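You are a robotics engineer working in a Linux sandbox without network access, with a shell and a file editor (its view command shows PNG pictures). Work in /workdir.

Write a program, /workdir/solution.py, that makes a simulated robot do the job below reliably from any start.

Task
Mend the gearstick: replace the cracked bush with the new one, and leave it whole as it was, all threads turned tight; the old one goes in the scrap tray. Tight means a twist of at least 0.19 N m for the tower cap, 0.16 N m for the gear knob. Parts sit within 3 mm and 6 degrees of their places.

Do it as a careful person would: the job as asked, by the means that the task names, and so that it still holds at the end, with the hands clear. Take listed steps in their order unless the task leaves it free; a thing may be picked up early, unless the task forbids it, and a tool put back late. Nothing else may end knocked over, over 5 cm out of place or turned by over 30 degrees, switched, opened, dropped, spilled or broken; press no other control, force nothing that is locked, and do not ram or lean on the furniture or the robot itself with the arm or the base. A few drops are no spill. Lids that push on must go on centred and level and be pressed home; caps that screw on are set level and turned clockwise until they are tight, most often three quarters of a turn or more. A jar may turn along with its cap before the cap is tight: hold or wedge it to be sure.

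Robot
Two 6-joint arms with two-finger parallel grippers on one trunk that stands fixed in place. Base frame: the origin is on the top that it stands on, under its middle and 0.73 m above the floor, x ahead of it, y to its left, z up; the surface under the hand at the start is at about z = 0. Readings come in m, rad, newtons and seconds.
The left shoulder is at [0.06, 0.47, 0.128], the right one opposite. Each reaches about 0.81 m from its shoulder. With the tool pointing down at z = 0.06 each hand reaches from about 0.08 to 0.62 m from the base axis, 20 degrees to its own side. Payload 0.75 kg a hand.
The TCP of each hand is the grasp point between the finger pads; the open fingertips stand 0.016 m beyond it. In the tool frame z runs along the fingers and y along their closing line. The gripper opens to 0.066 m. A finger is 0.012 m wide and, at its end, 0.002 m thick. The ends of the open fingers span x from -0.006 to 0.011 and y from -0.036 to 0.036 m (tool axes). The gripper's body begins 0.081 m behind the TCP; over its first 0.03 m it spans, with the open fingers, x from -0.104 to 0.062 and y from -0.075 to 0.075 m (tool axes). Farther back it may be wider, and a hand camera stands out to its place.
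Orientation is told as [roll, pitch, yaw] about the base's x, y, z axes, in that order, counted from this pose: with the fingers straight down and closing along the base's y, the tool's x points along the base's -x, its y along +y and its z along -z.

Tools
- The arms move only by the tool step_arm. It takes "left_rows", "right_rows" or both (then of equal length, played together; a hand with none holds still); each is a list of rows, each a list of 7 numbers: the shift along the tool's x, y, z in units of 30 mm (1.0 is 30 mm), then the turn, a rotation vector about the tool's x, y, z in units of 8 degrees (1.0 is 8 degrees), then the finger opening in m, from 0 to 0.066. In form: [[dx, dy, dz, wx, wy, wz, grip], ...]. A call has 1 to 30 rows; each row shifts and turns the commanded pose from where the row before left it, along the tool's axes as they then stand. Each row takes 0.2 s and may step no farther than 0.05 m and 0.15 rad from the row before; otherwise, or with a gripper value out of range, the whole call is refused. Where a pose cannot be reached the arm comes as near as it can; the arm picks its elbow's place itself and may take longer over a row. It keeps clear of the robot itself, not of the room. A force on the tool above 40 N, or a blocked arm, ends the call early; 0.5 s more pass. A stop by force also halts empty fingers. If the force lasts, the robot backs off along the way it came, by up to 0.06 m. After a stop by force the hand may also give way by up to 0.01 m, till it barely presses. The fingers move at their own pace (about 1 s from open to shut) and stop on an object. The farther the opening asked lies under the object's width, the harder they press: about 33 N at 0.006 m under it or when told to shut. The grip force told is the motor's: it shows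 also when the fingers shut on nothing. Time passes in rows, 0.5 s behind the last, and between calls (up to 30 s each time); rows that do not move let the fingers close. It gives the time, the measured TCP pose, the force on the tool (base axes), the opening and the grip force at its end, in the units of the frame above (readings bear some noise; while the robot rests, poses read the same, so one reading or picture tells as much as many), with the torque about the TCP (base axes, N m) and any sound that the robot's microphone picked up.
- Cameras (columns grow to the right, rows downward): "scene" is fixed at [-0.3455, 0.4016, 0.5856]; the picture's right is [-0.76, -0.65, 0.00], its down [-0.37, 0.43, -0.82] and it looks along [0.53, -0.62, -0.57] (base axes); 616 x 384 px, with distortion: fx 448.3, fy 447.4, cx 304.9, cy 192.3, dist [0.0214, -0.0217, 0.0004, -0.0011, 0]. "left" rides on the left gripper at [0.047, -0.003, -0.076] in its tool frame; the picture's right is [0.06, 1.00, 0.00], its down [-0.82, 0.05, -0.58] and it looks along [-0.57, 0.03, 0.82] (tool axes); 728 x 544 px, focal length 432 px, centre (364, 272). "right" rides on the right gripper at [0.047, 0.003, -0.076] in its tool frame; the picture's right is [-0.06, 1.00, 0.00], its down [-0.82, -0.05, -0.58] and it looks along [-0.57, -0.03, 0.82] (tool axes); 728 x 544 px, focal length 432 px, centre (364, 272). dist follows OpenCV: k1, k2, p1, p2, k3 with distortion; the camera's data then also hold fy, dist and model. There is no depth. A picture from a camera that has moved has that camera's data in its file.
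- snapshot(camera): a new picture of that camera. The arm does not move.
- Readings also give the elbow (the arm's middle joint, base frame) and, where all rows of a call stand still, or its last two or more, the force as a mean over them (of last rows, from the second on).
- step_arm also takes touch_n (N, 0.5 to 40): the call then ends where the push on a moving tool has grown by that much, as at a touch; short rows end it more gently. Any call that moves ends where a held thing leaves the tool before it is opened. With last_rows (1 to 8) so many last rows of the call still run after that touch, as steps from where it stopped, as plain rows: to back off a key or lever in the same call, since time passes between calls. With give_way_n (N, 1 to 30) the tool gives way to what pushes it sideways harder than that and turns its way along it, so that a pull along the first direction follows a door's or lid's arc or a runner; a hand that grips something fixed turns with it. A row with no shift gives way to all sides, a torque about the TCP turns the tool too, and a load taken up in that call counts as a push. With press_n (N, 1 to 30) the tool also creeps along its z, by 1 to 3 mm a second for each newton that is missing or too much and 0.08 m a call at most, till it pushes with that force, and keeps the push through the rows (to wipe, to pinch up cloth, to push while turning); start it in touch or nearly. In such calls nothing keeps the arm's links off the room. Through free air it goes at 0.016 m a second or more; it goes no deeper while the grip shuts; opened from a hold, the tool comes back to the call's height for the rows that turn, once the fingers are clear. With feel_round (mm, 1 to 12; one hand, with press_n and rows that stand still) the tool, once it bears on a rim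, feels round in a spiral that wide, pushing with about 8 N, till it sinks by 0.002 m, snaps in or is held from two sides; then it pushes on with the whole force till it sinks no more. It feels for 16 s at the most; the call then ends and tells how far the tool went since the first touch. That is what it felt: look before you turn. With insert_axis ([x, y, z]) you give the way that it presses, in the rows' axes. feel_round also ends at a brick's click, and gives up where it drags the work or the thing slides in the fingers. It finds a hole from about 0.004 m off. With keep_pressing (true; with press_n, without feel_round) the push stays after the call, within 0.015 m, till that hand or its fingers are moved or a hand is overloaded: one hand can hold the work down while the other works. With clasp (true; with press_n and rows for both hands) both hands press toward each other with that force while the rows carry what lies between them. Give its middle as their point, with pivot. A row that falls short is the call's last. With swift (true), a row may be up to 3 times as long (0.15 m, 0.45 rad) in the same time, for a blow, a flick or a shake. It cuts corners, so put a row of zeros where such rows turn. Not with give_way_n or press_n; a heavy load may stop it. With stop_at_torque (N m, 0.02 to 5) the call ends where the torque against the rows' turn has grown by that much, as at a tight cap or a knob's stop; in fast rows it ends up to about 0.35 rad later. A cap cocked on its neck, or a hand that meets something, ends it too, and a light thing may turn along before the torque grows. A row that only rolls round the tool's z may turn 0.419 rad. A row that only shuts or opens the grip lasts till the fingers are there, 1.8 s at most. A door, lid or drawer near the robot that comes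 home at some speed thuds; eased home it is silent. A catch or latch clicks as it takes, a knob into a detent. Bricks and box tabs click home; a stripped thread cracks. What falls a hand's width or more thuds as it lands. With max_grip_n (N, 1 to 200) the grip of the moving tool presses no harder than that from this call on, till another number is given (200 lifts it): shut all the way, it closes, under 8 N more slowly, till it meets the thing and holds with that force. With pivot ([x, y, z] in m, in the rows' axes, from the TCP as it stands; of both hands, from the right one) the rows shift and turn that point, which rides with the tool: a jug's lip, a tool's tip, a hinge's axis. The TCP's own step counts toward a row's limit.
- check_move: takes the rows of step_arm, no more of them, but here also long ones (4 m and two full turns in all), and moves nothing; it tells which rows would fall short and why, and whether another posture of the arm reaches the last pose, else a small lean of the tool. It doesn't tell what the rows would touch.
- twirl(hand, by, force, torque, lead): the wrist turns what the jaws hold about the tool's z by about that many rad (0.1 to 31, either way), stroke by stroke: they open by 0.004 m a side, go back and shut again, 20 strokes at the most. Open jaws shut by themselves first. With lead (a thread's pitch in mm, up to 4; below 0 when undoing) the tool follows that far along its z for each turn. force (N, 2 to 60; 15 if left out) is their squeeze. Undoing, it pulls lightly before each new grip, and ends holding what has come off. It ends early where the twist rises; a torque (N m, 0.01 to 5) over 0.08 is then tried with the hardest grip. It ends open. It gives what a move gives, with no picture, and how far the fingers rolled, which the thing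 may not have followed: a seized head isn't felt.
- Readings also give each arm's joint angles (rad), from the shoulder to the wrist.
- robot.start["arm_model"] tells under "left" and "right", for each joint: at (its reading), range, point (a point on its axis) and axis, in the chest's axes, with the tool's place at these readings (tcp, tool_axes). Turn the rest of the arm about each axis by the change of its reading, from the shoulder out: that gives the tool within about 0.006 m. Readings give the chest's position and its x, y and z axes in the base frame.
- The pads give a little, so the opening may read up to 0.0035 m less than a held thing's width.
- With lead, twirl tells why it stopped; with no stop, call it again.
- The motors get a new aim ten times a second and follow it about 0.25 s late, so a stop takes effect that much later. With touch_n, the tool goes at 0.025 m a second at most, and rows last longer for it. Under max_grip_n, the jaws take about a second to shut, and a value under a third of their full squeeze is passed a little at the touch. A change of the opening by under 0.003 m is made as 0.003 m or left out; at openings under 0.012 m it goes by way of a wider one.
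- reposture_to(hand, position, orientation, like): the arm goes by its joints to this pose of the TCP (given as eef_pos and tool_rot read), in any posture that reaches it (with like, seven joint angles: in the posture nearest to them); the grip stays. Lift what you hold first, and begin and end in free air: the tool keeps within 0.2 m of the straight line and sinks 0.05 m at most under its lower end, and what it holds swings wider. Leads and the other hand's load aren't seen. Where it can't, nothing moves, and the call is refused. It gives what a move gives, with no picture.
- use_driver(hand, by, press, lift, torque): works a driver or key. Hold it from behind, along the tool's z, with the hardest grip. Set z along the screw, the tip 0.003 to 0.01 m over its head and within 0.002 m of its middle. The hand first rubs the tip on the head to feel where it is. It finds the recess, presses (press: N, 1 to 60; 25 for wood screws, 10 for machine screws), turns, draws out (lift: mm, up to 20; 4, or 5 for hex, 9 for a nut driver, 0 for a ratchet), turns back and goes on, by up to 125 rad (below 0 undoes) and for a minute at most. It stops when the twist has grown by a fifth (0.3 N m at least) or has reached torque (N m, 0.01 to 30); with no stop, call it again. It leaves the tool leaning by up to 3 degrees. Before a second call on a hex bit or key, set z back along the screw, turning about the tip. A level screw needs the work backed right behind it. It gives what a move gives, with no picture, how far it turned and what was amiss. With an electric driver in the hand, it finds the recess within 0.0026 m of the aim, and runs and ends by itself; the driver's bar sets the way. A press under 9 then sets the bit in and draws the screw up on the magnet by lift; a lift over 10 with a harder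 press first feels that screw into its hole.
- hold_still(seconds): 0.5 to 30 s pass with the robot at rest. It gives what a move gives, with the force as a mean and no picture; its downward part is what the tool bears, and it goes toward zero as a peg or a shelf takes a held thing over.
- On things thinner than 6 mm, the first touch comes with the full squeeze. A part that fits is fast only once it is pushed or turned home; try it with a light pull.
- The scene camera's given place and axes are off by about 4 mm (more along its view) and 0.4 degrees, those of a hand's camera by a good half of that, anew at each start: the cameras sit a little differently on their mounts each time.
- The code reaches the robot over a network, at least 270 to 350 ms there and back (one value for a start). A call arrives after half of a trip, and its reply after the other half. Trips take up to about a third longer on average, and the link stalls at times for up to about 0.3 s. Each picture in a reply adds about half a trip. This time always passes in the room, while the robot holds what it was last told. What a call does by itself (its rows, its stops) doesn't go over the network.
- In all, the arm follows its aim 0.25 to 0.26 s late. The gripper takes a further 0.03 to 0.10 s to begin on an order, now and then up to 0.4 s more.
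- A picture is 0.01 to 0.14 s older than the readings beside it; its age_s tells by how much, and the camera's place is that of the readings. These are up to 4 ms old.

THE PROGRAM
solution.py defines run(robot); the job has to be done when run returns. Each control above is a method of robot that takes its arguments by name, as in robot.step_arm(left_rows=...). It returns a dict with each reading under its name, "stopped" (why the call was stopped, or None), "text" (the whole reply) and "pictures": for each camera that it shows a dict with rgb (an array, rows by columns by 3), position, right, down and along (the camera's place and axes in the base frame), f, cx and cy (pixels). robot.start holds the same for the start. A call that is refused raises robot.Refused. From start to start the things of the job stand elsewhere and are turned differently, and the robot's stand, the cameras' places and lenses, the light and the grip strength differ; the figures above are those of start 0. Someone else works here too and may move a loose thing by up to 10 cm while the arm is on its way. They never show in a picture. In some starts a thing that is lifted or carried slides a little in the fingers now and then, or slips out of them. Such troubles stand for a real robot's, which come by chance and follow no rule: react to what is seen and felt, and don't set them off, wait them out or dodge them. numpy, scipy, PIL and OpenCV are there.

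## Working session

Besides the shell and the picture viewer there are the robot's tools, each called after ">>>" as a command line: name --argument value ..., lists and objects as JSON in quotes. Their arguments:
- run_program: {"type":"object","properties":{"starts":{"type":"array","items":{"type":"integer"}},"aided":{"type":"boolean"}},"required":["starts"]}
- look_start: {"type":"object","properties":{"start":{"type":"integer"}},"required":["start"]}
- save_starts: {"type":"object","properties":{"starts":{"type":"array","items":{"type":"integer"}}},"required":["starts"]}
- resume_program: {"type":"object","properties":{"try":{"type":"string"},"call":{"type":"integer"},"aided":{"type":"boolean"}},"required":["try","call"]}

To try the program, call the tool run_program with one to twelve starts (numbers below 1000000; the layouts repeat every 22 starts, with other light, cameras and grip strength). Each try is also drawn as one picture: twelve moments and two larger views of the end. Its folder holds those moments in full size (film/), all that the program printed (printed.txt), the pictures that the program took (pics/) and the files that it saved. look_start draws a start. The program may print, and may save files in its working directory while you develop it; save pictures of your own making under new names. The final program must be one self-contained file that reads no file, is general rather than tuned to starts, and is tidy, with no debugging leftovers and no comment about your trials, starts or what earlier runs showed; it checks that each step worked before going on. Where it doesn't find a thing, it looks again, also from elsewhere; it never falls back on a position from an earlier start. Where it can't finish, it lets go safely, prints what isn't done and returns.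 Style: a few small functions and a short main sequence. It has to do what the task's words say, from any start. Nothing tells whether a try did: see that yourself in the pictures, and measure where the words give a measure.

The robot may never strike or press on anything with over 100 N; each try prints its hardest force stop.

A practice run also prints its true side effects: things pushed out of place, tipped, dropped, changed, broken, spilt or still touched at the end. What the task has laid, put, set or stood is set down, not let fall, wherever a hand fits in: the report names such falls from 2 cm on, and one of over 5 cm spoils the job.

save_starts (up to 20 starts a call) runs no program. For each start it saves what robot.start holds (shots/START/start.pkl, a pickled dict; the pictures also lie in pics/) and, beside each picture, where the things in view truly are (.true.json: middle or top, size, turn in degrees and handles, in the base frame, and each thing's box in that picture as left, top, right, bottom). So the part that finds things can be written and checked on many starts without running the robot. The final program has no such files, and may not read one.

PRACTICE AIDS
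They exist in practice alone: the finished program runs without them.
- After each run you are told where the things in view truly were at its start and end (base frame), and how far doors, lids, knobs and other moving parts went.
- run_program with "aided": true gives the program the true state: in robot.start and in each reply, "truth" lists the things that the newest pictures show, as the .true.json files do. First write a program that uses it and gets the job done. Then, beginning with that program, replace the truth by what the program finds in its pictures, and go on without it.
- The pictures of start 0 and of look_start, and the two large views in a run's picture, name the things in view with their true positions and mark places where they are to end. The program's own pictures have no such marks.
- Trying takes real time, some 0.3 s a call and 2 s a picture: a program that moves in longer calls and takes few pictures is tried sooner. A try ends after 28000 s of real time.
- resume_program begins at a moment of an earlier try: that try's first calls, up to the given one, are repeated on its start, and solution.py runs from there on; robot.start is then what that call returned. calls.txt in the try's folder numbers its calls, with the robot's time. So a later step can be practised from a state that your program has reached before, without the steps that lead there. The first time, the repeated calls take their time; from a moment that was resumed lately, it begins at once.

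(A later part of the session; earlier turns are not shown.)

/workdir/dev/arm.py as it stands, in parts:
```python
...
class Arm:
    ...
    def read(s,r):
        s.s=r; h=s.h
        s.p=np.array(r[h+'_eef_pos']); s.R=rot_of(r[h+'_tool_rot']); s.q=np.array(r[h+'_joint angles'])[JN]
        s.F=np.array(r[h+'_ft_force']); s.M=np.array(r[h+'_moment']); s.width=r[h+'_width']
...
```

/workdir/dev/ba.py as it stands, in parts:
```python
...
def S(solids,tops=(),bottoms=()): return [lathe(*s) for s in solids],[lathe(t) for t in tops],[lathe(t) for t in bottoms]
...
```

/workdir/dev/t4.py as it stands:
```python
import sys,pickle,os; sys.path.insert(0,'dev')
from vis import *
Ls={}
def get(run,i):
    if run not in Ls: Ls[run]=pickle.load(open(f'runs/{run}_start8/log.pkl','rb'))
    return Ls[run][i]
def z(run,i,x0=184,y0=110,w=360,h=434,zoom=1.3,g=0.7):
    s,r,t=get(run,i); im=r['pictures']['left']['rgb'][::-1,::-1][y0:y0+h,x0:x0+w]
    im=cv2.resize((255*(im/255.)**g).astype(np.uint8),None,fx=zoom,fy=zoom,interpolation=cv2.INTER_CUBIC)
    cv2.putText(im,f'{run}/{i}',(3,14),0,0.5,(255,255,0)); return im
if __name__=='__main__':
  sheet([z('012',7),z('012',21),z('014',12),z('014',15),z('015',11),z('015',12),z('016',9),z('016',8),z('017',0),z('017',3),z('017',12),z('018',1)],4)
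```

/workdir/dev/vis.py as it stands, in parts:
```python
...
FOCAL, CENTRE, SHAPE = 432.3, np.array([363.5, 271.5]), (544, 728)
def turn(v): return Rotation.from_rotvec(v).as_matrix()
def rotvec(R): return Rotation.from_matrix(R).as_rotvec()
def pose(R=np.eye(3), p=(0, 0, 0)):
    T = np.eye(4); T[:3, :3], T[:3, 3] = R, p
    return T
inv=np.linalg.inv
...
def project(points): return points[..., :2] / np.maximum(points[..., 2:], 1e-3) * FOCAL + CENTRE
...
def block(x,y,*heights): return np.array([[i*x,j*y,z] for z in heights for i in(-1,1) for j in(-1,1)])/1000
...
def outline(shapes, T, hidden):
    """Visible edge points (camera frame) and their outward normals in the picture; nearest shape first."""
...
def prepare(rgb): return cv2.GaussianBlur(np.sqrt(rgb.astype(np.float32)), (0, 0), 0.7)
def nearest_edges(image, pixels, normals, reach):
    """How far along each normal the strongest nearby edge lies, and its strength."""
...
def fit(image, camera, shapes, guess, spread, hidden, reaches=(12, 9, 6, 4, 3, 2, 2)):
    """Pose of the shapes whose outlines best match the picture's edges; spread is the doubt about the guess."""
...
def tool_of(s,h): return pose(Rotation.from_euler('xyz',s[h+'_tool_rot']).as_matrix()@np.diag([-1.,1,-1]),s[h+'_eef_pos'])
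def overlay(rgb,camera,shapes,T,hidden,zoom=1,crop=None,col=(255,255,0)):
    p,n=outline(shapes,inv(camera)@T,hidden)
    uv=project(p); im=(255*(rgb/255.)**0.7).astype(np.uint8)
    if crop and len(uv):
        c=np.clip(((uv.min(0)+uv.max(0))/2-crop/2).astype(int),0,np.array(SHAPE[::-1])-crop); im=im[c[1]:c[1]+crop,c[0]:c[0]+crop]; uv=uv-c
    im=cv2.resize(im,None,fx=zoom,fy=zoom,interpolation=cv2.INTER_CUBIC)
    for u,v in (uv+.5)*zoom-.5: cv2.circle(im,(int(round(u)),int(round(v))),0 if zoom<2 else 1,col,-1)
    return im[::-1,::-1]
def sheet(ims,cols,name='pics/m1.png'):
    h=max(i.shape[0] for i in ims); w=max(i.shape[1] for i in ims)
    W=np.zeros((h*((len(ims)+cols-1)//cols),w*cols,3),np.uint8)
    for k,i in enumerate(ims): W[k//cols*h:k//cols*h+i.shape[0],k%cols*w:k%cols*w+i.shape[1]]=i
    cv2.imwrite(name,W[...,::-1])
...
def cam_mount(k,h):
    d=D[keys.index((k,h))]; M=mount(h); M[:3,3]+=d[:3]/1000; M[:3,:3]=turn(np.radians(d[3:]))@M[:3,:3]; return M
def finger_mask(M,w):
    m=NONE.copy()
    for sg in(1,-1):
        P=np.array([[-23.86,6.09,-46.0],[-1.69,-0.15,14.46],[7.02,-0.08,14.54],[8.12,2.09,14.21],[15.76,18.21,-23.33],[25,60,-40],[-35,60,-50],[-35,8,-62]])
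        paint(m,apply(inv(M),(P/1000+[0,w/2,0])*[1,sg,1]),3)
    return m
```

View /workdir/pics/m1.png

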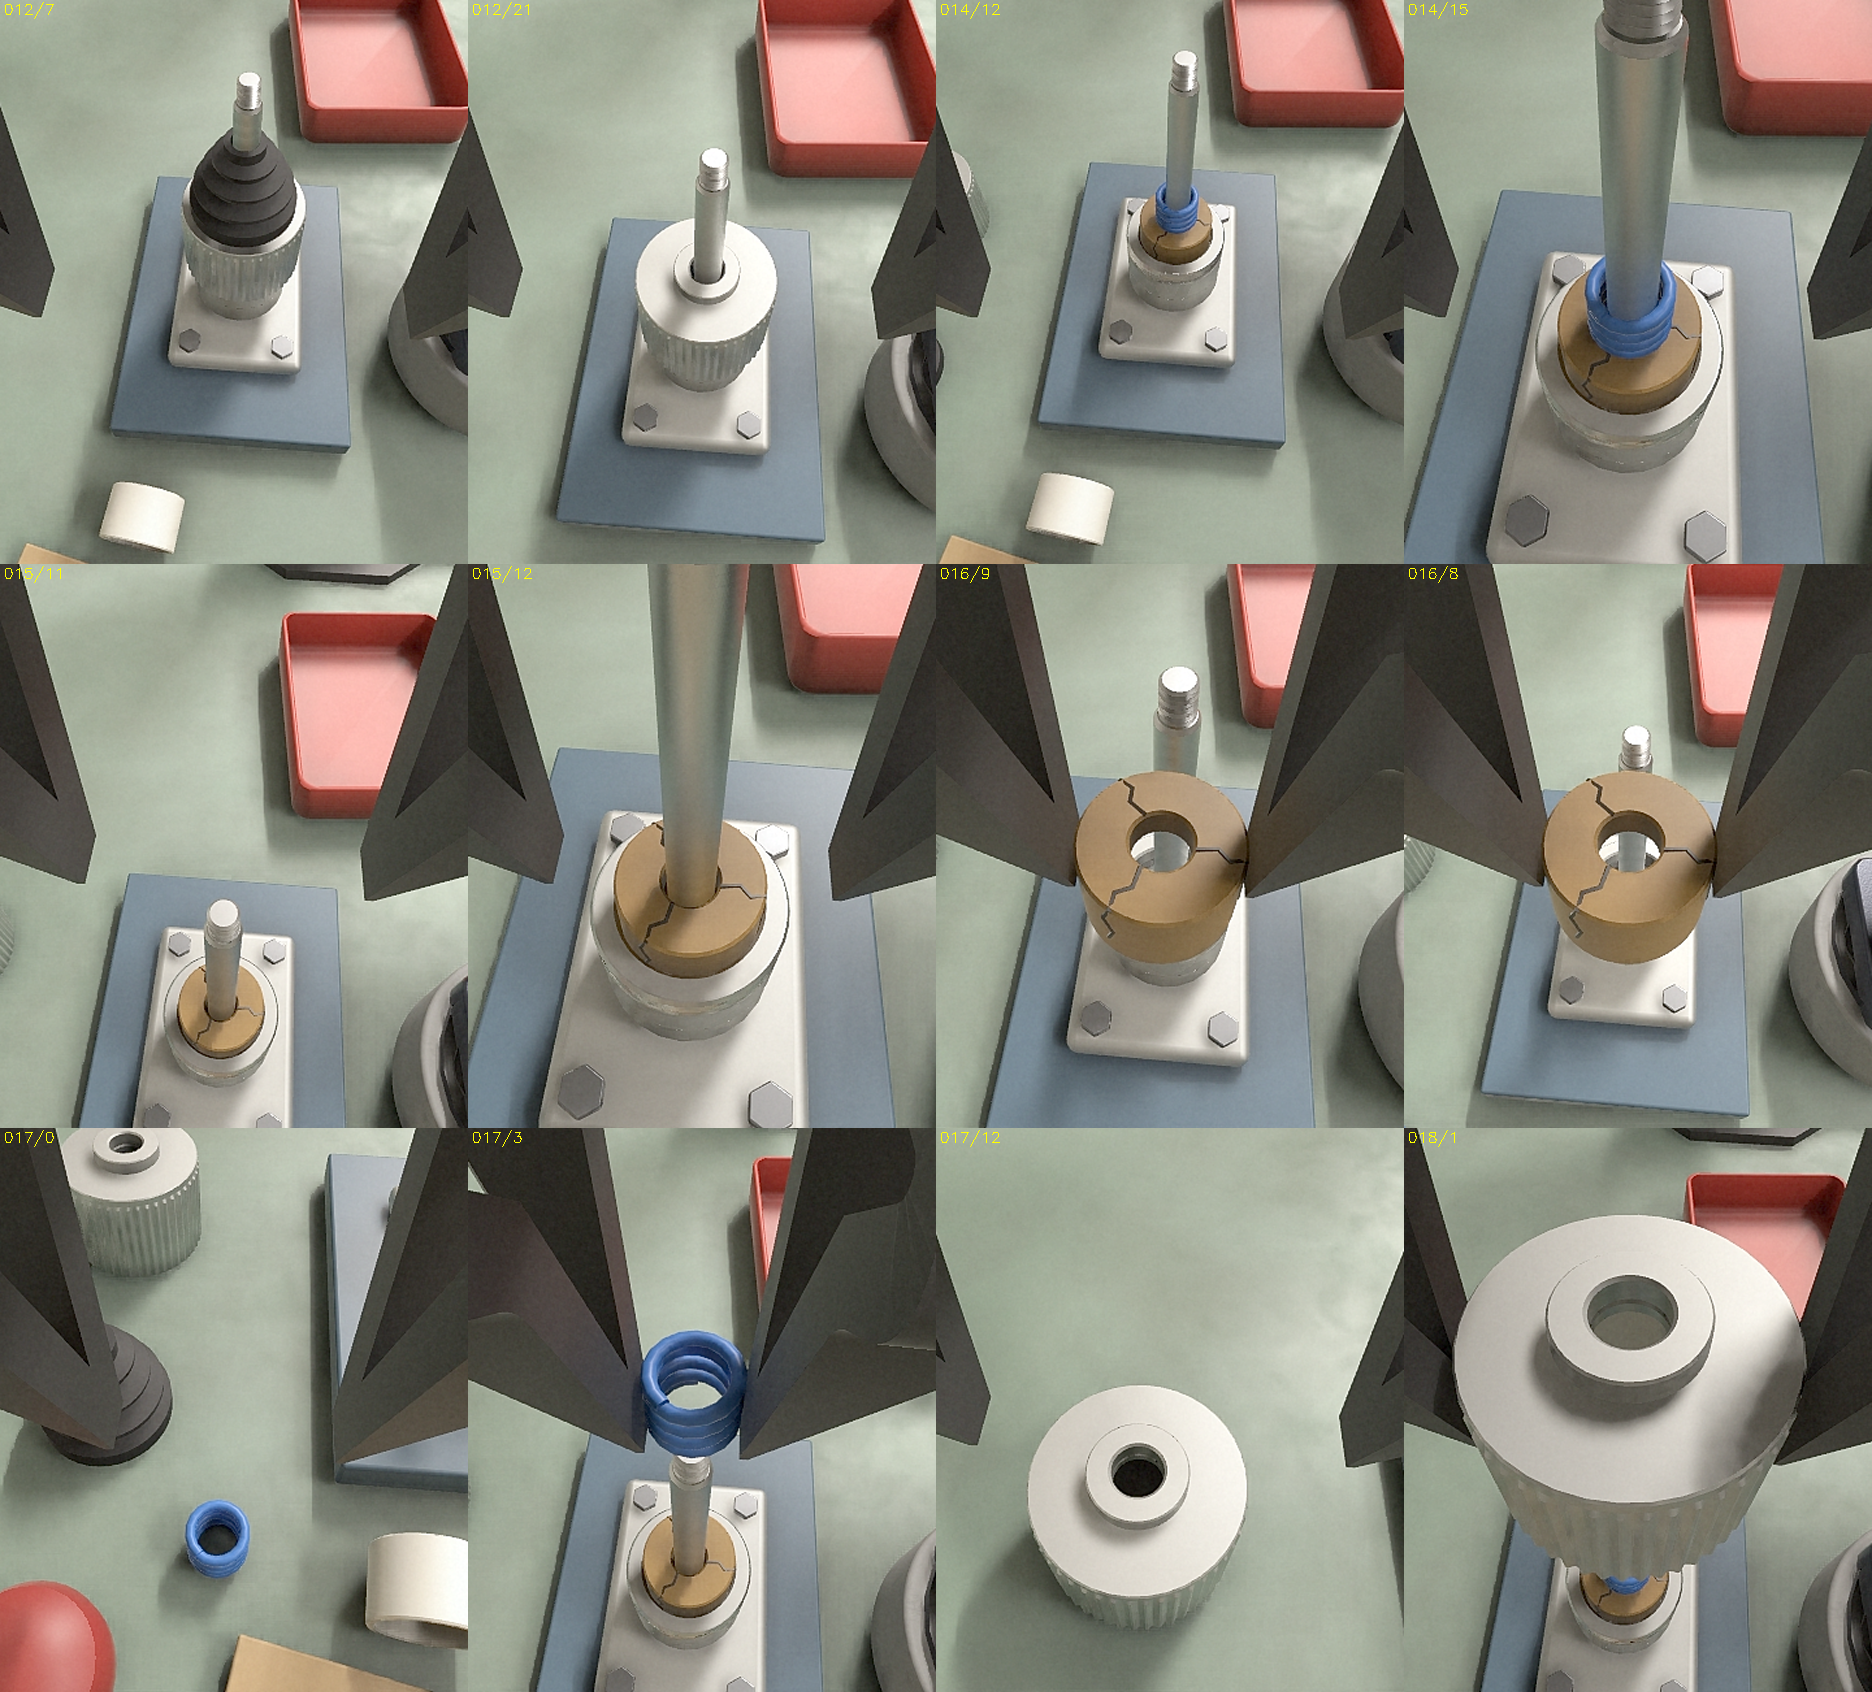

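```bash
cd /workdir; for r in 007 011 012 013; do echo == $r; dev/L $r 2>/dev/null | grep -v truth | cut -c1-170 | head -34; done
```

```text
== 007
62 92.0 s step_arm
== 011
go n=0 e=[1.1 -1.1 -0.7] t 3.2 p [248.9 101.1 240.7] r [-0.2 -0.4 -80.2] F [3.4 -7.8 2.3] M [-0.1,-0.06,0.13] w 66.0 0.1 q7 -0.30 
go n=4 e=[-0.8 -0.3 -0.1] t 9.4 p [131.8 -16.7 213.6] r [-0.1 0.0 -80.2] F [3.2 -16.8 4.9] M [0.11,-0.02,0.07] w 66.0 0.0 q7 0.02 
go n=1 e=[-0.6 -0.1 -1.0] t 10.9 p [131.6 -16.9 174.5] r [-0.1 0.0 -80.2] F [2.6 -16.1 3.6] M [0.12,-0.04,0.05] w 66.0 0.0 q7 0.02 
roll 2.80 t 13.2 p [130.7 -15.6 173.6] r [0.1 0.0 119.7] F [1.8 -7.7 0.0] M [0.12,0.05,0.08] w 66.0 0.0 q7 -2.77 
jaws t 15.1 p [130.8 -15.7 174.2] r [0.0 0.1 119.1] F [-0.3 -4.5 0.2] M [0.04,-0.12,-0.06] w 35.9 22.7 q7 -2.78 
roll -5.60 t 18.8 p [131.4 -15.0 174.5] r [-0.1 -0.1 78.9] F [0.0 4.4 -6.4] M [-0.25,-0.17,-0.12] w 34.8 19.7 q7 2.80 
pull t 20.4 p [131.2 -13.5 176.8] r [0.1 -0.7 79.4] F [-1.4 15.9 -17.8] M [-0.3,-0.26,-0.14] w 34.8 19.4 q7 2.81 
back t 22.5 p [131.2 -15.6 176.1] r [0.0 0.0 79.4] F [3.1 -13.3 4.6] M [0.18,-0.11,-0.12] w 34.8 19.5 q7 2.81 
jaws t 24.9 p [131.2 -15.7 174.6] r [0.1 -0.1 79.4] F [-1.3 4.4 -1.3] M [-0.13,-0.11,0.01] w 54.9 0.2 q7 2.81 
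roll 5.60 t 28.6 p [130.5 -14.4 176.6] r [0.1 -0.1 119.8] F [-1.6 6.3 -5.5] M [-0.09,0.04,0.13] w 54.9 0.1 q7 -2.77 
jaws t 30.6 p [130.5 -14.8 177.0] r [0.2 0.1 119.5] F [0.2 3.6 0.0] M [-0.19,0.08,0.17] w 36.4 22.5 q7 -2.77 
roll -5.60 t 34.3 p [133.1 -14.5 178.4] r [-0.4 0.1 79.3] F [-0.1 7.8 -4.8] M [-0.32,-0.26,-0.11] w 36.4 23.3 q7 2.81 
pull t 35.9 p [133.0 -13.5 181.2] r [-0.3 -0.3 79.8] F [-0.9 14.3 -14.5] M [-0.33,-0.34,-0.13] w 36.4 22.8 q7 2.81 
back t 38.0 p [132.3 -15.8 179.8] r [-0.3 0.2 79.8] F [2.6 -9.5 2.6] M [0.24,-0.11,-0.12] w 36.4 22.7 q7 2.81 
jaws t 40.1 p [131.9 -15.6 179.7] r [-0.2 0.2 79.8] F [-0.6 5.2 -2.9] M [-0.12,-0.09,0.01] w 55.4 0.1 q7 2.81 
roll 5.60 t 43.8 p [131.1 -14.9 177.1] r [0.2 0.0 119.8] F [0.6 -6.9 -0.7] M [0.03,0.02,0.13] w 55.4 0.1 q7 -2.77 
jaws t 45.5 p [131.1 -15.2 177.3] r [0.2 0.2 119.3] F [1.9 -3.7 -0.6] M [-0.24,0.03,0.11] w 36.3 22.5 q7 -2.78 
roll -5.60 t 49.2 p [133.1 -15.2 178.7] r [-0.4 0.2 79.3] F [1.3 1.9 -0.1] M [-0.25,-0.24,-0.15] w 36.3 22.6 q7 2.81 
pull t 50.7 p [132.9 -13.2 181.8] r [-0.1 -0.5 79.7] F [-1.6 15.5 -15.6] M [-0.25,-0.35,-0.11] w 36.3 22.7 q7 2.81 
back t 52.8 p [132.7 -15.5 181.7] r [-0.2 0.0 79.8] F [1.4 -5.4 -0.1] M [0.23,-0.16,-0.06] w 36.3 22.1 q7 2.81 
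jaws t 54.7 p [132.4 -15.3 181.7] r [-0.1 -0.1 79.8] F [-1.0 7.5 -2.2] M [-0.1,-0.11,0.02] w 55.3 0.1 q7 2.81 
roll 5.60 t 58.5 p [130.8 -15.0 178.8] r [0.1 -0.1 119.4] F [-0.2 -2.5 -0.8] M [0.1,0.01,0.1] w 55.3 0.0 q7 -2.77 
jaws t 60.4 p [130.9 -15.1 179.1] r [0.1 0.0 119.1] F [0.2 3.2 -0.4] M [-0.23,0.02,-0.09] w 36.3 22.9 q7 -2.78 
roll -5.60 t 64.1 p [132.9 -15.2 180.1] r [-0.2 0.1 79.2] F [1.3 -0.9 -1.8] M [-0.14,-0.06,-0.16] w 36.1 23.2 q7 2.80 
pull t 65.6 p [133.5 -13.2 182.9] r [-0.2 -0.4 79.8] F [0.3 7.2 -10.2] M [-0.35,-0.28,-0.14] w 36.1 22.6 q7 2.81 
back t 67.7 p [132.7 -15.0 179.9] r [-0.3 0.0 79.9] F [3.3 -14.1 4.1] M [0.15,-0.13,-0.12] w 36.1 22.5 q7 2.82 
jaws t 69.8 p [132.3 -14.8 180.0] r [-0.1 0.0 79.9] F [-1.2 6.0 -0.9] M [-0.13,-0.11,-0.01] w 55.3 0.1 q7 2.82 
roll 5.60 t 73.5 p [130.7 -15.2 180.6] r [0.3 0.1 119.6] F [1.5 -12.5 3.1] M [0.14,0.03,0.07] w 55.3 0.0 q7 -2.77 
jaws t 75.4 p [130.9 -15.1 180.7] r [0.1 0.2 119.1] F [1.3 -9.1 2.4] M [0.13,0.12,0.08] w 36.4 22.6 q7 -2.78 
roll -5.60 t 79.2 p [132.8 -15.0 182.0] r [-0.4 0.2 79.0] F [0.1 3.2 -4.7] M [-0.26,-0.24,-0.13] w 36.4 22.7 q7 2.80 
pull t 80.7 p [133.1 -13.0 184.8] r [-0.1 -0.5 79.5] F [-0.3 15.0 -15.0] M [-0.25,-0.39,-0.13] w 36.4 23.1 q7 2.81 
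back t 82.9 p [132.8 -15.6 183.5] r [-0.2 0.1 79.5] F [3.1 -11.3 2.5] M [0.21,-0.17,-0.09] w 36.4 22.6 q7 2.81 
jaws t 85.1 p [132.5 -15.2 183.4] r [-0.1 0.1 79.5] F [-1.0 7.3 -3.3] M [-0.11,-0.13,0.0] w 55.4 0.0 q7 2.81 
roll 5.60 t 88.8 p [131.1 -14.6 182.4] r [0.2 0.0 119.7] F [0.2 -1.8 -0.8] M [0.12,0.09,0.08] w 55.4 0.0 q7 -2.77 
== 012
go n=0 e=[1.3 0.1 -1.2] t 3.1 p [248.7 99.9 241.2] r [-0.1 -0.1 -80.1] F [4.7 -10.7 3.8] M [-0.08,-0.12,0.14] w 66.0 0.1 q7 -0.30 
go n=4 e=[-0.7 -0.4 -0.3] t 9.4 p [131.7 -16.6 213.8] r [-0.1 -0.1 -80.1] F [0.0 4.5 -1.7] M [0.12,0.11,0.04] w 66.0 0.1 q7 0.03 
go n=2 e=[0.0 0.3 0.4] t 12.2 p [131.0 -17.3 173.1] r [-0.1 -0.1 -80.2] F [2.8 -16.7 3.4] M [0.14,0.02,0.1] w 66.0 0.1 q7 0.02 
back 2.87 t 14.7 p [131.2 -16.9 172.4] r [0.0 0.4 115.5] F [3.0 -16.4 2.8] M [0.04,0.05,0.1] w 66.0 0.0 q7 -2.84 
jaws t 16.8 p [131.2 -15.7 172.4] r [-0.1 0.3 114.9] F [0.7 -3.1 0.1] M [-0.29,0.0,-0.04] w 34.5 22.5 q7 -2.85 
roll -5.70 t 20.9 p [132.3 -15.8 173.1] r [-0.4 0.2 81.0] F [1.5 -5.3 1.0] M [-0.08,-0.06,-0.16] w 34.2 22.2 q7 2.84 
jaws t 23.2 p [132.0 -15.6 173.1] r [-0.3 0.2 81.0] F [-1.6 4.1 -1.8] M [-0.09,-0.09,-0.01] w 55.3 0.1 q7 2.84 
back 5.69 t 27.2 p [131.1 -14.2 174.4] r [-0.1 -0.1 116.0] F [-0.2 -1.4 -1.1] M [0.13,0.07,0.07] w 55.3 0.1 q7 -2.83 
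jaws t 29.2 p [131.2 -15.3 174.9] r [-0.1 0.3 115.5] F [0.7 -9.8 0.4] M [0.18,0.04,0.13] w 35.7 22.5 q7 -2.84 
roll -5.70 t 33.1 p [133.0 -14.5 176.0] r [-0.5 0.0 81.3] F [2.0 -6.1 -1.0] M [0.16,-0.19,-0.11] w 35.5 21.6 q7 2.84 
jaws t 34.8 p [132.6 -14.5 176.0] r [-0.4 0.1 81.7] F [-0.6 5.0 -2.1] M [-0.11,-0.11,0.05] w 54.5 0.0 q7 2.85 
back 5.70 t 38.7 p [132.0 -15.1 177.2] r [-0.1 0.4 116.1] F [0.9 -6.5 0.0] M [0.11,0.04,0.09] w 54.5 0.0 q7 -2.83 
jaws t 40.5 p [131.3 -15.3 177.4] r [0.0 0.4 115.8] F [0.6 1.0 -0.6] M [-0.06,0.05,0.13] w 36.4 23.0 q7 -2.84 
roll -5.70 t 44.3 p [132.4 -15.1 178.6] r [-0.4 0.4 81.5] F [1.1 -10.3 2.0] M [0.1,0.05,-0.14] w 36.4 22.9 q7 2.85 
jaws t 46.5 p [132.0 -15.1 178.7] r [-0.3 0.4 81.8] F [-1.5 6.4 -1.6] M [-0.11,-0.09,0.07] w 55.4 0.1 q7 2.85 
back 5.70 t 50.4 p [131.5 -14.9 179.3] r [0.0 0.4 116.0] F [0.1 0.2 -1.8] M [-0.04,-0.03,0.12] w 55.4 0.1 q7 -2.83 
jaws t 52.3 p [131.4 -14.9 179.5] r [0.0 0.4 115.6] F [0.5 1.5 -0.1] M [-0.08,0.04,0.1] w 36.1 22.5 q7 -2.84 
roll -5.70 t 56.2 p [132.6 -14.2 180.9] r [-0.4 0.2 81.3] F [0.4 2.6 -0.8] M [0.1,-0.24,-0.12] w 36.1 23.2 q7 2.84 
jaws t 57.6 p [132.0 -14.4 181.1] r [-0.3 0.3 81.8] F [0.7 -0.3 -1.2] M [0.14,-0.11,-0.09] w 55.1 0.1 q7 2.85 
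back 5.70 t 61.6 p [131.2 -14.3 181.4] r [0.2 0.3 115.8] F [-0.7 5.9 -3.2] M [-0.02,0.09,0.09] w 55.1 0.0 q7 -2.84 
jaws t 63.5 p [131.2 -15.4 181.5] r [0.2 0.6 115.4] F [0.3 -1.5 0.1] M [0.1,0.1,0.01] w 36.5 22.7 q7 -2.85 
roll -5.70 t 67.5 p [132.4 -14.4 182.5] r [-0.5 0.3 81.0] F [0.4 2.8 -0.6] M [-0.26,-0.25,-0.09] w 36.4 22.6 q7 2.84 
jaws t 68.8 p [131.9 -14.9 182.4] r [-0.4 0.6 81.7] F [3.3 -11.1 2.8] M [0.15,-0.08,-0.07] w 55.4 0.2 q7 2.85 
back 5.70 t 72.7 p [131.3 -14.6 184.0] r [0.0 0.6 116.0] F [-0.1 -2.3 -0.2] M [0.09,-0.06,0.04] w 55.4 0.1 q7 -2.83 
jaws t 74.6 p [131.2 -15.2 183.9] r [0.1 0.7 115.6] F [-0.4 -2.4 0.0] M [0.11,0.06,0.09] w 36.4 22.6 q7 -2.84 
roll -5.70 t 78.7 p [132.2 -15.1 185.1] r [-0.5 0.7 81.4] F [0.2 4.5 -3.8] M [-0.26,-0.12,-0.13] w 36.4 22.2 q7 2.85 
pull t 80.2 p [132.7 -13.4 188.1] r [-0.5 -0.3 81.7] F [-1.6 15.2 -13.4] M [-0.33,-0.29,-0.12] w 36.4 22.2 q7 2.85 
back t 82.3 p [132.5 -15.5 185.4] r [-0.4 0.3 81.7] F [1.9 -12.9 5.5] M [0.23,-0.04,-0.07] w 36.4 21.9 q7 2.85 
jaws t 84.4 p [132.1 -15.3 185.4] r [-0.3 0.4 81.7] F [-1.2 7.2 -2.6] M [-0.13,-0.08,0.02] w 55.4 0.0 q7 2.85 
back 5.70 t 88.3 p [131.8 -15.2 184.1] r [0.0 0.4 116.0] F [0.5 -2.7 -0.2] M [-0.06,0.01,0.1] w 55.4 0.1 q7 -2.83 
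jaws t 90.2 p [131.8 -15.2 184.2] r [0.0 0.4 115.6] F [1.0 -3.4 -0.1] M [-0.07,0.02,0.12] w 36.1 22.5 q7 -2.84 
roll -5.70 t 94.1 p [132.1 -15.4 185.1] r [-0.3 0.5 81.2] F [2.3 -9.3 1.9] M [0.1,0.08,-0.09] w 36.1 21.8 q7 2.84 
pull t 95.6 p [131.9 -13.1 189.3] r [-0.2 0.0 81.6] F [-0.4 5.5 -5.9] M [-0.09,0.05,-0.08] w 36.1 22.6 q7 2.85 
pull2 t 97.8 p [131.5 -13.7 200.1] r [-0.3 0.4 81.6] F [-1.1 8.7 -6.1] M [-0.13,0.06,-0.11] w 36.1 22.0 q7 2.85 
== 013
go n=5 e=[0.5 0.2 0.5] t 198.8 p [130.5 -16.2 83.0] r [0.0 0.0 -89.7] F [1.7 -7.1 -2.1] M [-0.09,0.04,0.12] w 66.0 0.0 q7 -0.14 
back 2.71 t 201.7 p [130.4 -16.7 83.3] r [0.0 0.1 115.1] F [1.6 -10.7 0.1] M [0.05,-0.04,0.04] w 66.0 0.1 q7 -2.85 
jaws t 203.4 p [131.1 -15.8 83.3] r [-0.1 0.0 114.7] F [1.3 -10.6 0.1] M [0.19,-0.11,-0.04] w 51.9 22.1 q7 -2.85 
roll -2.85 t 205.9 p [130.7 -14.7 83.3] r [0.3 0.1 -82.8] F [1.4 -7.9 1.0] M [0.09,-0.4,-0.17] w 51.7 21.9 q7 -0.02 
roll -2.85 t 209.0 p [130.6 -15.9 84.6] r [-0.3 0.2 80.3] F [0.9 -0.8 -2.7] M [-0.26,-0.35,-0.09] w 51.7 21.0 q7 2.83 
pull t 211.2 p [130.5 -14.7 85.0] r [-0.1 -0.1 80.8] F [1.4 2.8 -11.3] M [-0.37,-0.18,-0.1] w 51.7 21.8 q7 2.84 
back t 213.3 p [130.5 -14.6 85.1] r [0.0 -0.2 80.8] F [-0.2 1.8 0.6] M [0.05,-0.13,-0.11] w 51.7 21.0 q7 2.84 
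jaws t 214.7 p [130.6 -16.4 85.1] r [-0.2 0.3 81.3] F [1.6 -6.5 0.0] M [0.1,0.03,-0.11] w 65.8 0.1 q7 2.85 
back 5.70 t 218.6 p [129.8 -14.8 84.9] r [0.0 0.1 115.8] F [1.3 -7.6 -1.0] M [0.14,0.07,0.07] w 65.8 0.2 q7 -2.83 
jaws t 220.3 p [130.4 -14.6 85.0] r [0.0 0.0 115.5] F [0.2 -0.2 0.3] M [0.0,-0.16,0.16] w 51.9 22.4 q7 -2.84 
roll -2.85 t 222.8 p [130.5 -13.7 85.4] r [0.2 0.2 -82.8] F [0.7 1.8 -0.4] M [-0.1,-0.38,-0.16] w 51.7 22.1 q7 -0.02 
roll -2.85 t 225.9 p [130.1 -14.7 85.7] r [-0.2 0.0 80.6] F [0.8 -2.8 0.6] M [-0.13,-0.27,-0.14] w 51.7 22.7 q7 2.84 
pull t 228.0 p [130.0 -14.4 86.0] r [-0.2 -0.1 81.1] F [-0.1 5.0 -9.0] M [-0.36,-0.17,-0.14] w 51.7 22.0 q7 2.85 
back t 230.2 p [130.0 -14.3 86.0] r [-0.2 -0.2 81.2] F [0.8 -4.4 0.1] M [0.16,-0.08,-0.14] w 51.7 22.4 q7 2.85 
jaws t 231.9 p [129.8 -14.3 86.1] r [-0.1 -0.1 81.2] F [-0.8 3.3 -1.1] M [-0.12,-0.1,0.05] w 65.8 0.1 q7 2.85 
back 5.70 t 235.8 p [128.9 -15.2 86.6] r [0.0 0.1 115.7] F [0.8 -2.6 -2.3] M [-0.12,-0.1,0.04] w 65.8 0.1 q7 -2.83 
jaws t 237.6 p [130.6 -14.6 86.6] r [-0.1 0.1 115.4] F [2.0 -5.9 0.5] M [0.09,-0.1,-0.06] w 51.7 22.5 q7 -2.84 
roll -2.85 t 240.0 p [130.1 -12.8 86.5] r [0.2 0.2 -82.5] F [-0.1 -1.7 -0.5] M [-0.11,-0.44,-0.17] w 51.7 22.4 q7 -0.01 
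roll -2.85 t 243.1 p [130.0 -14.8 88.0] r [-0.3 0.2 81.0] F [0.8 -0.8 -1.8] M [-0.15,-0.17,-0.13] w 51.7 22.2 q7 2.84 
pull t 245.2 p [129.8 -14.3 88.3] r [-0.2 0.0 81.4] F [0.0 5.9 -11.0] M [-0.38,-0.15,-0.17] w 51.7 22.5 q7 2.85 
back t 247.4 p [130.1 -14.1 88.4] r [-0.2 -0.1 81.5] F [1.9 -8.7 0.3] M [0.28,-0.09,-0.19] w 51.7 22.0 q7 2.85 
jaws t 249.5 p [129.8 -14.0 88.5] r [-0.1 -0.1 81.5] F [-1.1 2.9 -0.8] M [-0.13,-0.11,0.03] w 65.7 0.0 q7 2.85 
back 5.70 t 253.4 p [128.6 -14.2 88.7] r [0.1 0.0 115.8] F [1.1 -3.3 -1.0] M [0.1,0.07,0.07] w 65.7 0.0 q7 -2.83 
jaws t 255.2 p [129.9 -13.3 88.7] r [-0.1 -0.2 115.5] F [1.4 -6.3 1.3] M [0.26,0.03,0.11] w 51.9 23.1 q7 -2.84 
roll -2.85 t 257.7 p [129.8 -13.6 89.0] r [0.1 -0.1 -82.2] F [0.8 -2.9 0.2] M [0.04,0.08,-0.08] w 51.7 22.3 q7 -0.01 
roll -2.85 t 260.8 p [130.7 -12.7 89.8] r [0.0 -0.2 81.2] F [-0.5 6.3 -3.0] M [-0.14,-0.06,-0.11] w 51.7 22.3 q7 2.84 
pull t 262.9 p [129.9 -11.3 91.9] r [0.2 -0.7 81.5] F [0.3 1.5 -5.9] M [-0.12,-0.12,-0.07] w 51.7 21.3 q7 2.85 
back t 265.0 p [130.4 -14.9 92.7] r [-0.1 0.2 81.5] F [2.5 -5.1 -0.1] M [0.14,-0.06,-0.1] w 51.7 22.1 q7 2.85 
jaws t 266.6 p [129.8 -14.8 92.7] r [0.1 0.2 81.5] F [-0.3 5.3 -1.7] M [-0.1,-0.12,0.04] w 65.8 0.0 q7 2.85 
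back 5.70 t 270.6 p [129.3 -15.1 92.6] r [0.1 0.3 115.8] F [0.4 -1.8 -0.8] M [-0.07,0.0,0.09] w 65.8 0.0 q7 -2.83 
jaws t 272.4 p [130.5 -15.1 92.7] r [0.0 0.4 115.6] F [2.3 -4.7 0.7] M [0.14,0.09,0.06] w 51.7 22.7 q7 -2.84 
roll -2.85 t 274.9 p [130.5 -12.6 93.7] r [0.2 0.2 -82.2] F [1.2 -1.4 2.9] M [-0.11,-0.16,-0.11] w 51.7 21.8 q7 -0.01 
roll -2.85 t 278.0 p [129.4 -14.3 93.8] r [-0.1 0.2 81.1] F [0.6 -0.3 -1.9] M [0.13,0.03,-0.06] w 51.7 22.2 q7 2.84 
pull t 280.1 p [129.5 -12.5 95.6] r [0.1 -0.4 81.4] F [0.7 2.1 -5.1] M [-0.13,-0.06,-0.15] w 51.7 21.8 q7 2.85 
```

```bash
cd /workdir; cat > dev/t5.py <<'EOF'
import sys,pickle,os; sys.path.insert(0,'dev')
from ba import *
from t4 import get
M=cam_mount(8,'left')
def build(x,st):
    ROD=S([[(148,x[0]),(x[1],x[0])],[(st[0],5),(x[2],5)]],[(x[1],x[3])])
    GAITER=S([[(94,22),(99.5,22)],[(107,20.2)],[(113.5,17.5)],[(120,12.5)],[(126,7.9),(131.5,7.9)]])
    CAP=S([[(54.5,26.4),(90.6,26.4),(94,x[4])],[(94,x[5]),(x[6],x[5])]],[(x[6],x[5]),(x[6],x[7])] if 'g' not in st[1] else [])
    SPRING=S([[(75,x[8]),(x[9],x[8]),(x[9]+1,x[8]-1)]])
    BUSH=S([[(62,x[10]),(x[11],x[10])]],[(x[11],x[10])]+([(x[11],x[12])] if 's' not in st[1] else []))
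    TOWER=S([[(x[13],x[14]),(x[15],x[14])],[(22,x[16]),(x[13],x[16])]],[(x[15],x[14])])
    FL=([block(x[17],x[18],12,x[19])],[],[])
    PLATE=([block(55,75,0,12.5)],[block(54.6,74.6,12.5)],[])
    return [ROD]+[d for k,d in zip('gcsb',(GAITER,CAP,SPRING,BUSH)) if k in st[1]]+[TOWER,FL,PLATE]
x0=[4,160,148,3.4, 24.1,12,99,7, 8.8,89, 15.5,74,6.5, 45,22,62,21, 33,48,19]
items=[('012',i,(132,'gc')) for i in(7,8,9)]+[('012',i,(99,'c')) for i in(20,21,22,23)]+[('014',i,(90,'sb')) for i in(12,13,14,15)]+[('015',i,(74,'b')) for i in(11,12,13)]
views=[];ims=[]
for run,i,st in items:
    s,r,t=get(run,i); rgb=r['pictures']['left']['rgb']; cam=tool_of(s,'left')@M; hid=finger_mask(M,s['left_width']); im=prepare(rgb)
    T,sc=max((fit(im,cam,build(x0,st),pose(p=[.13+dx,-.015+dy,0]),[.01]*3+[.03]*3,hid) for dx in(-.004,.004) for dy in(-.004,.004)),key=lambda r:r[1])
    views.append([im,inv(cam)@T,hid,st,rgb,tool_of(s,'left')])
import ba
def adjust2(x0,iters=8):
    x=np.array(x0,float); x0=x.copy(); spread=[.02]*3+[.1]*3
    for it in range(iters):
        H=np.eye(len(x))/4; g=H@(x0-x); scs=[]; reach=5 if it<4 else 2
        for v in views:
            im,T,hid,st=v[:4]; shapes=build(x,st)
            T,sc=fit(im,np.eye(4),shapes,T,spread,hid,(3,2,2)); v[1]=T; scs.append(sc)
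            P,N=outline(shapes,T,hid); uv=project(P); o,s=nearest_edges(im,uv,N,reach); w=np.minimum(s,1)/(1+(o/0.4/reach)**2)**2/4
            pull=np.c_[N,-(N*P[:,:2]).sum(1)/P[:,2]]*FOCAL/P[:,2:]; Jp=np.c_[pull,np.cross(P-T[:3,3],pull)]; Jx=[]
            for e in np.eye(len(x)):
                P2,N2=outline(build(x+.2*e,st),T,hid); u2=project(P2); d,i=cKDTree(np.c_[u2,N2*5]).query(np.c_[uv,N*5]); Jx.append(((u2[i]-uv)*(N+N2[i])/2).sum(1)*(d<3.5)/0.2)
            Jx=np.array(Jx).T; A=Jp.T*w@Jp+np.diag(1/np.square(spread)); B=Jp.T*w@Jx; K=np.linalg.solve(A,B).T
            H+=Jx.T*w@Jx-K@B; g+=Jx.T*w@o-K@(Jp.T*w@o)
        dx=np.linalg.solve(H,g); x=x+np.clip(dx,-1,1); print(it,np.mean(scs),abs(dx).max())
    return x
x=adjust2(x0,12); print(np.c_[x0,x].T)
for v in views:
    A=inv(v[1])@inv(M); print(v[3],A[:3,3]*1e3-v[5][:3,3]*1e3+[130,-15,0],np.degrees(rotvec(A[:3,:3]@v[5][:3,:3].T)))
sheet([overlay(views[k][4],np.eye(4),build(x,views[k][3]),views[k][1],views[k][2],zoom=1.7,crop=380) for k in(1,4,8,10,11,12)],3)
EOF
time python3 dev/t5.py
```

```text
0 0.6270548 1.8774213092785892
1 0.67092705 0.7371973877509467
2 0.6917982 1.1781273009244482
3 0.7028772 0.4113052557686724
4 0.7119851 0.1880348067922535
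5 0.7077044 0.37721269273180374
6 0.7075844 0.10668427919281291
7 0.7061017 0.10569048002089042
8 0.706502 0.10206719555615276
9 0.70667547 0.07169053138205317
10 0.70985144 0.07220563165632485
11 0.7120681 0.049715552526959125
[[  4.   160.   148.     3.4   24.1   12.    99.     7.     8.8   89.    15.5   74.     6.5   45.    22.    62.    21.    33.    48.    19.  ]
 [  3.92 160.11 148.24   3.28  25.18  11.83  98.95   6.6    8.82  89.27  15.73  73.82   6.28  44.81  21.67  62.73  21.52  32.34  46.62  17.21]]
(132, 'gc') [-0.99  0.43  1.25] [0.22 1.66 0.03]
(132, 'gc') [-2.03 -0.63 -0.06] [0.48 1.31 0.36]
(132, 'gc') [-1.35  0.15 -1.08] [0.19 1.25 0.1 ]
(99, 'c') [-0.35  0.59  0.97] [ 0.13  1.79 -0.02]
(99, 'c') [-0.95  0.07  0.25] [0.23 1.68 0.37]
(99, 'c') [-0.64  0.63 -0.95] [0.14 1.68 0.11]
(99, 'c') [-2.26  5.01 -0.4 ] [-1.25  0.64  0.4 ]
(90, 'sb') [-0.09 -2.38  1.86] [0.52 1.84 0.58]
(90, 'sb') [ 0.13 -2.73  0.96] [0.46 1.74 0.53]
(90, 'sb') [ 0.99 -5.77  0.29] [1.39 1.8  0.73]
(90, 'sb') [-4.44  2.71 -0.6 ] [-1.41 -0.81  0.77]
(74, 'b') [ 0.91 -5.45 -0.08] [1.11 1.83 0.67]
(74, 'b') [-3.46  3.22 -0.23] [-1.66 -0.48  0.76]
(74, 'b') [-2.54  3.46 -0.46] [-1.41  0.09  0.73]
real	0m22.078s
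user	0m21.369s
sys	0m0.273s
```

View /workdir/pics/m1.png

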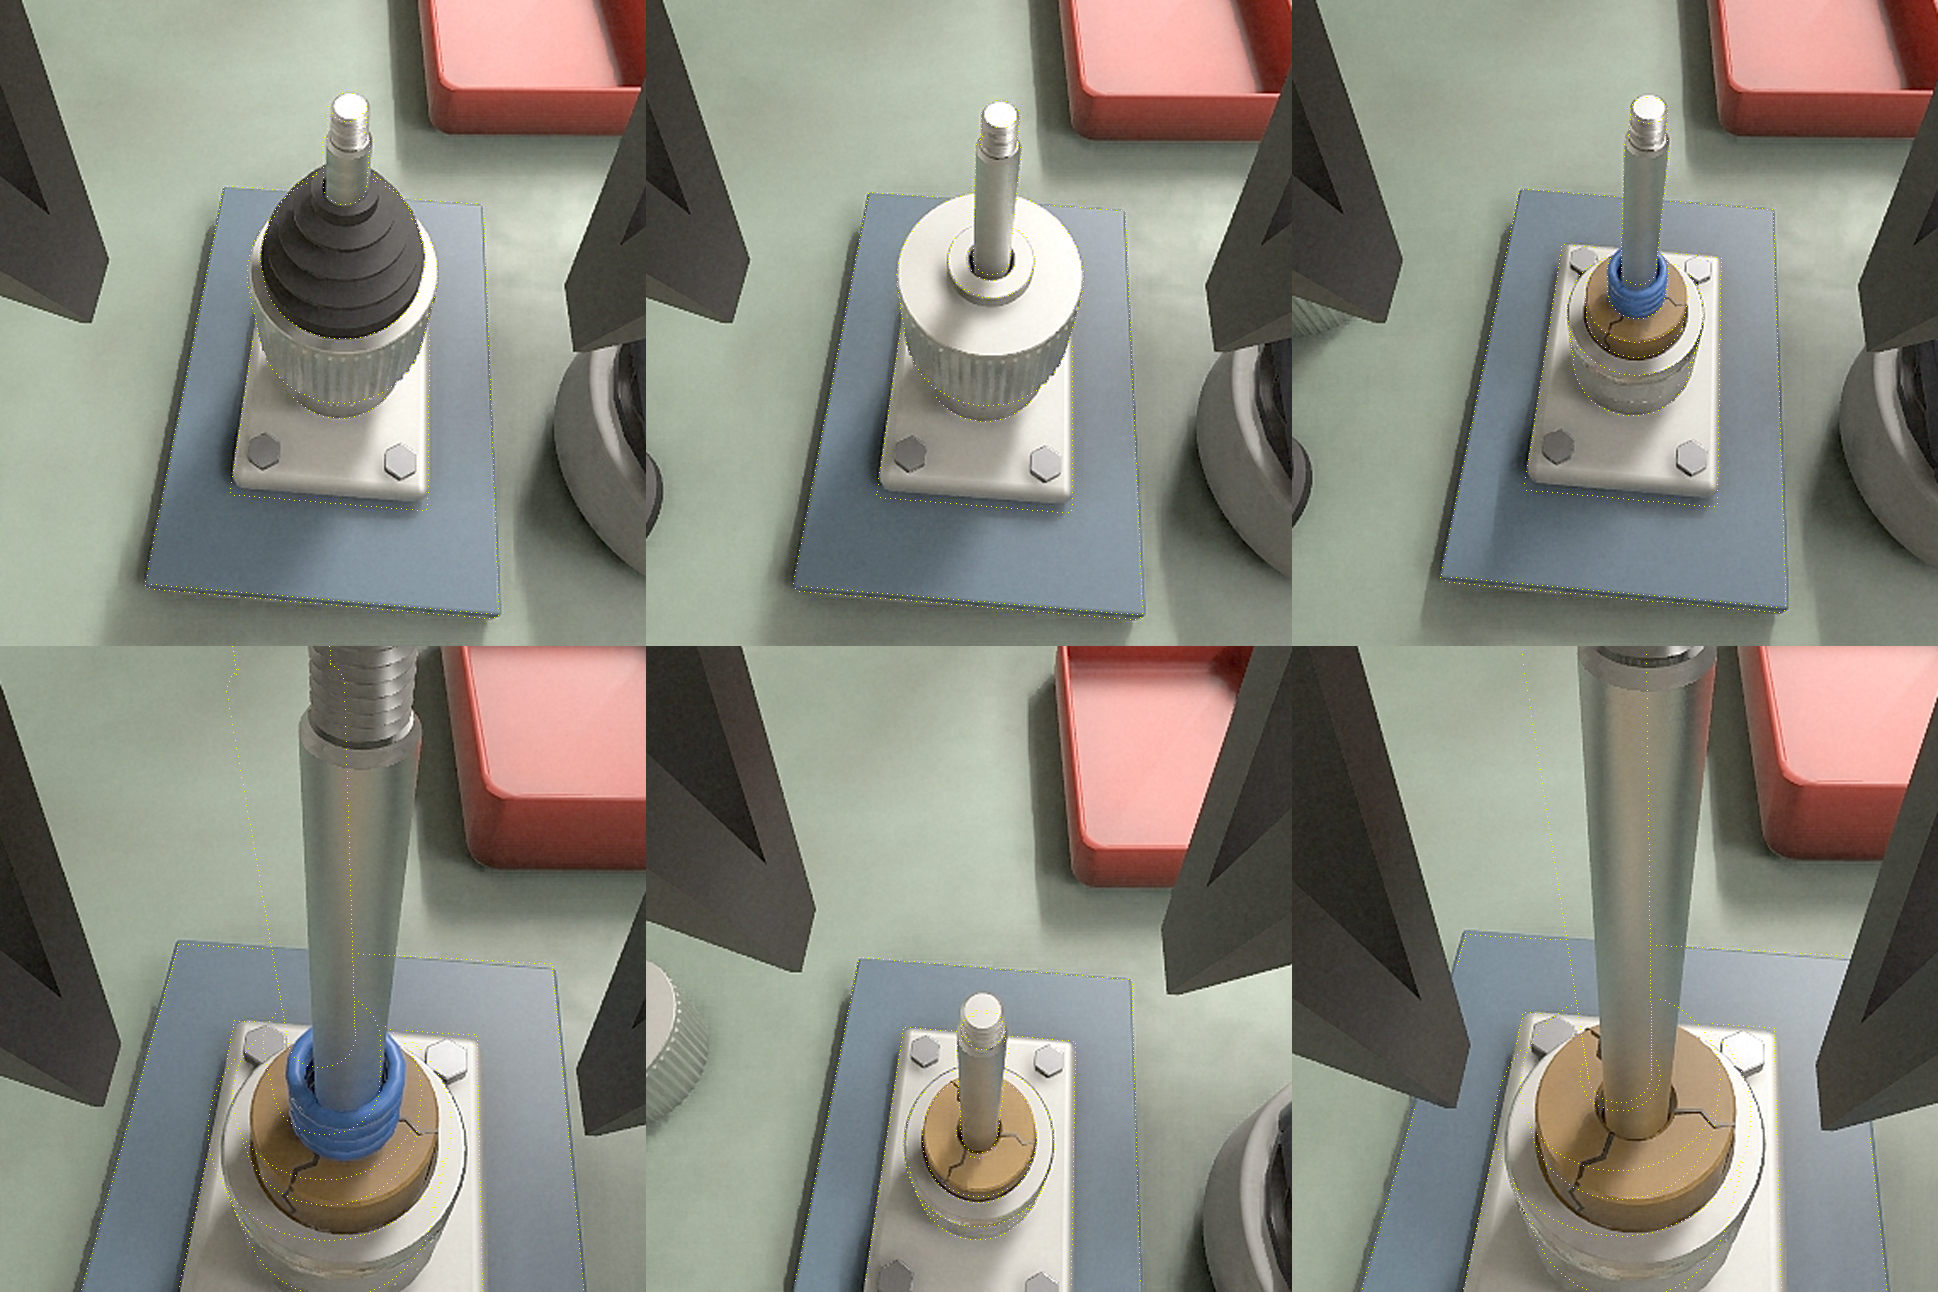

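```bash
cd /workdir; python3 - <<'EOF'
s=open('dev/t5.py').read()
s=s.replace("33,48,19]","31,43,20]").replace("24.1,12,99,7,","25.2,12,99,6.6,")
s=s.replace("cam=tool_of(s,'left')@M;","tl=tool_of(s,'left'); tl=pose(turn(np.radians([.25,1.6,.3]))@tl[:3,:3],tl[:3,3]+[-.001,0,0]); cam=tl@M;")
s=s.replace("[.01]*3+[.03]*3,hid) for dx in(-.004,.004) for dy in(-.004,.004))","[.003]*3+[.001,.001,.01],hid) for dx in(-.002,0,.002) for dy in(-.002,0,.002))")
s=s.replace("for it in range(iters):","for it in range(iters):")
s=s.replace("spread=[.02]*3+[.1]*3","spread=[.01]*3+[.0003]*3")
open('dev/t5.py','w').write(s)
EOF
python3 dev/t5.py | tail -18
```

```text
10 0.80182034 0.029486639121357492
11 0.80144745 0.02723703819346676
[[  4.   160.   148.     3.4   25.2   12.    99.     6.6    8.8   89.    15.5   74.     6.5   45.    22.    62.    21.    31.    43.    20.  ]
 [  3.9  160.08 148.85   3.23  25.36  11.97  99.15   6.57   8.85  88.84  15.58  72.83   6.28  44.57  21.9   61.39  21.61  30.71  43.9   22.54]]
(132, 'gc') [-1.15  0.28  1.06] [0.25 1.62 0.13]
(132, 'gc') [-1.11  0.04  0.42] [0.27 1.61 0.21]
(132, 'gc') [-1.01  0.12 -0.44] [0.27 1.43 0.31]
(99, 'c') [-1.05  0.18  0.97] [0.24 1.65 0.3 ]
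(99, 'c') [-0.98  0.01  0.46] [0.25 1.67 0.39]
(99, 'c') [-0.67  0.6  -0.3 ] [0.21 1.71 0.25]
(99, 'c') [-0.35  0.25 -0.04] [0.18 1.64 0.01]
(90, 'sb') [-0.4  -1.64  0.89] [0.24 1.75 0.67]
(90, 'sb') [ 0.11 -2.13  0.71] [0.25 1.72 0.47]
(90, 'sb') [ 0.6  -2.24 -0.68] [0.25 1.63 0.63]
(90, 'sb') [ 0.48 -1.83 -0.07] [0.2  1.72 0.46]
(74, 'b') [ 0.18 -2.4  -0.83] [0.27 1.59 0.62]
(74, 'b') [ 0.37 -1.95 -0.15] [0.24 1.61 0.63]
(74, 'b') [ 0.05 -0.77 -0.37] [0.22 1.6  0.64]
```

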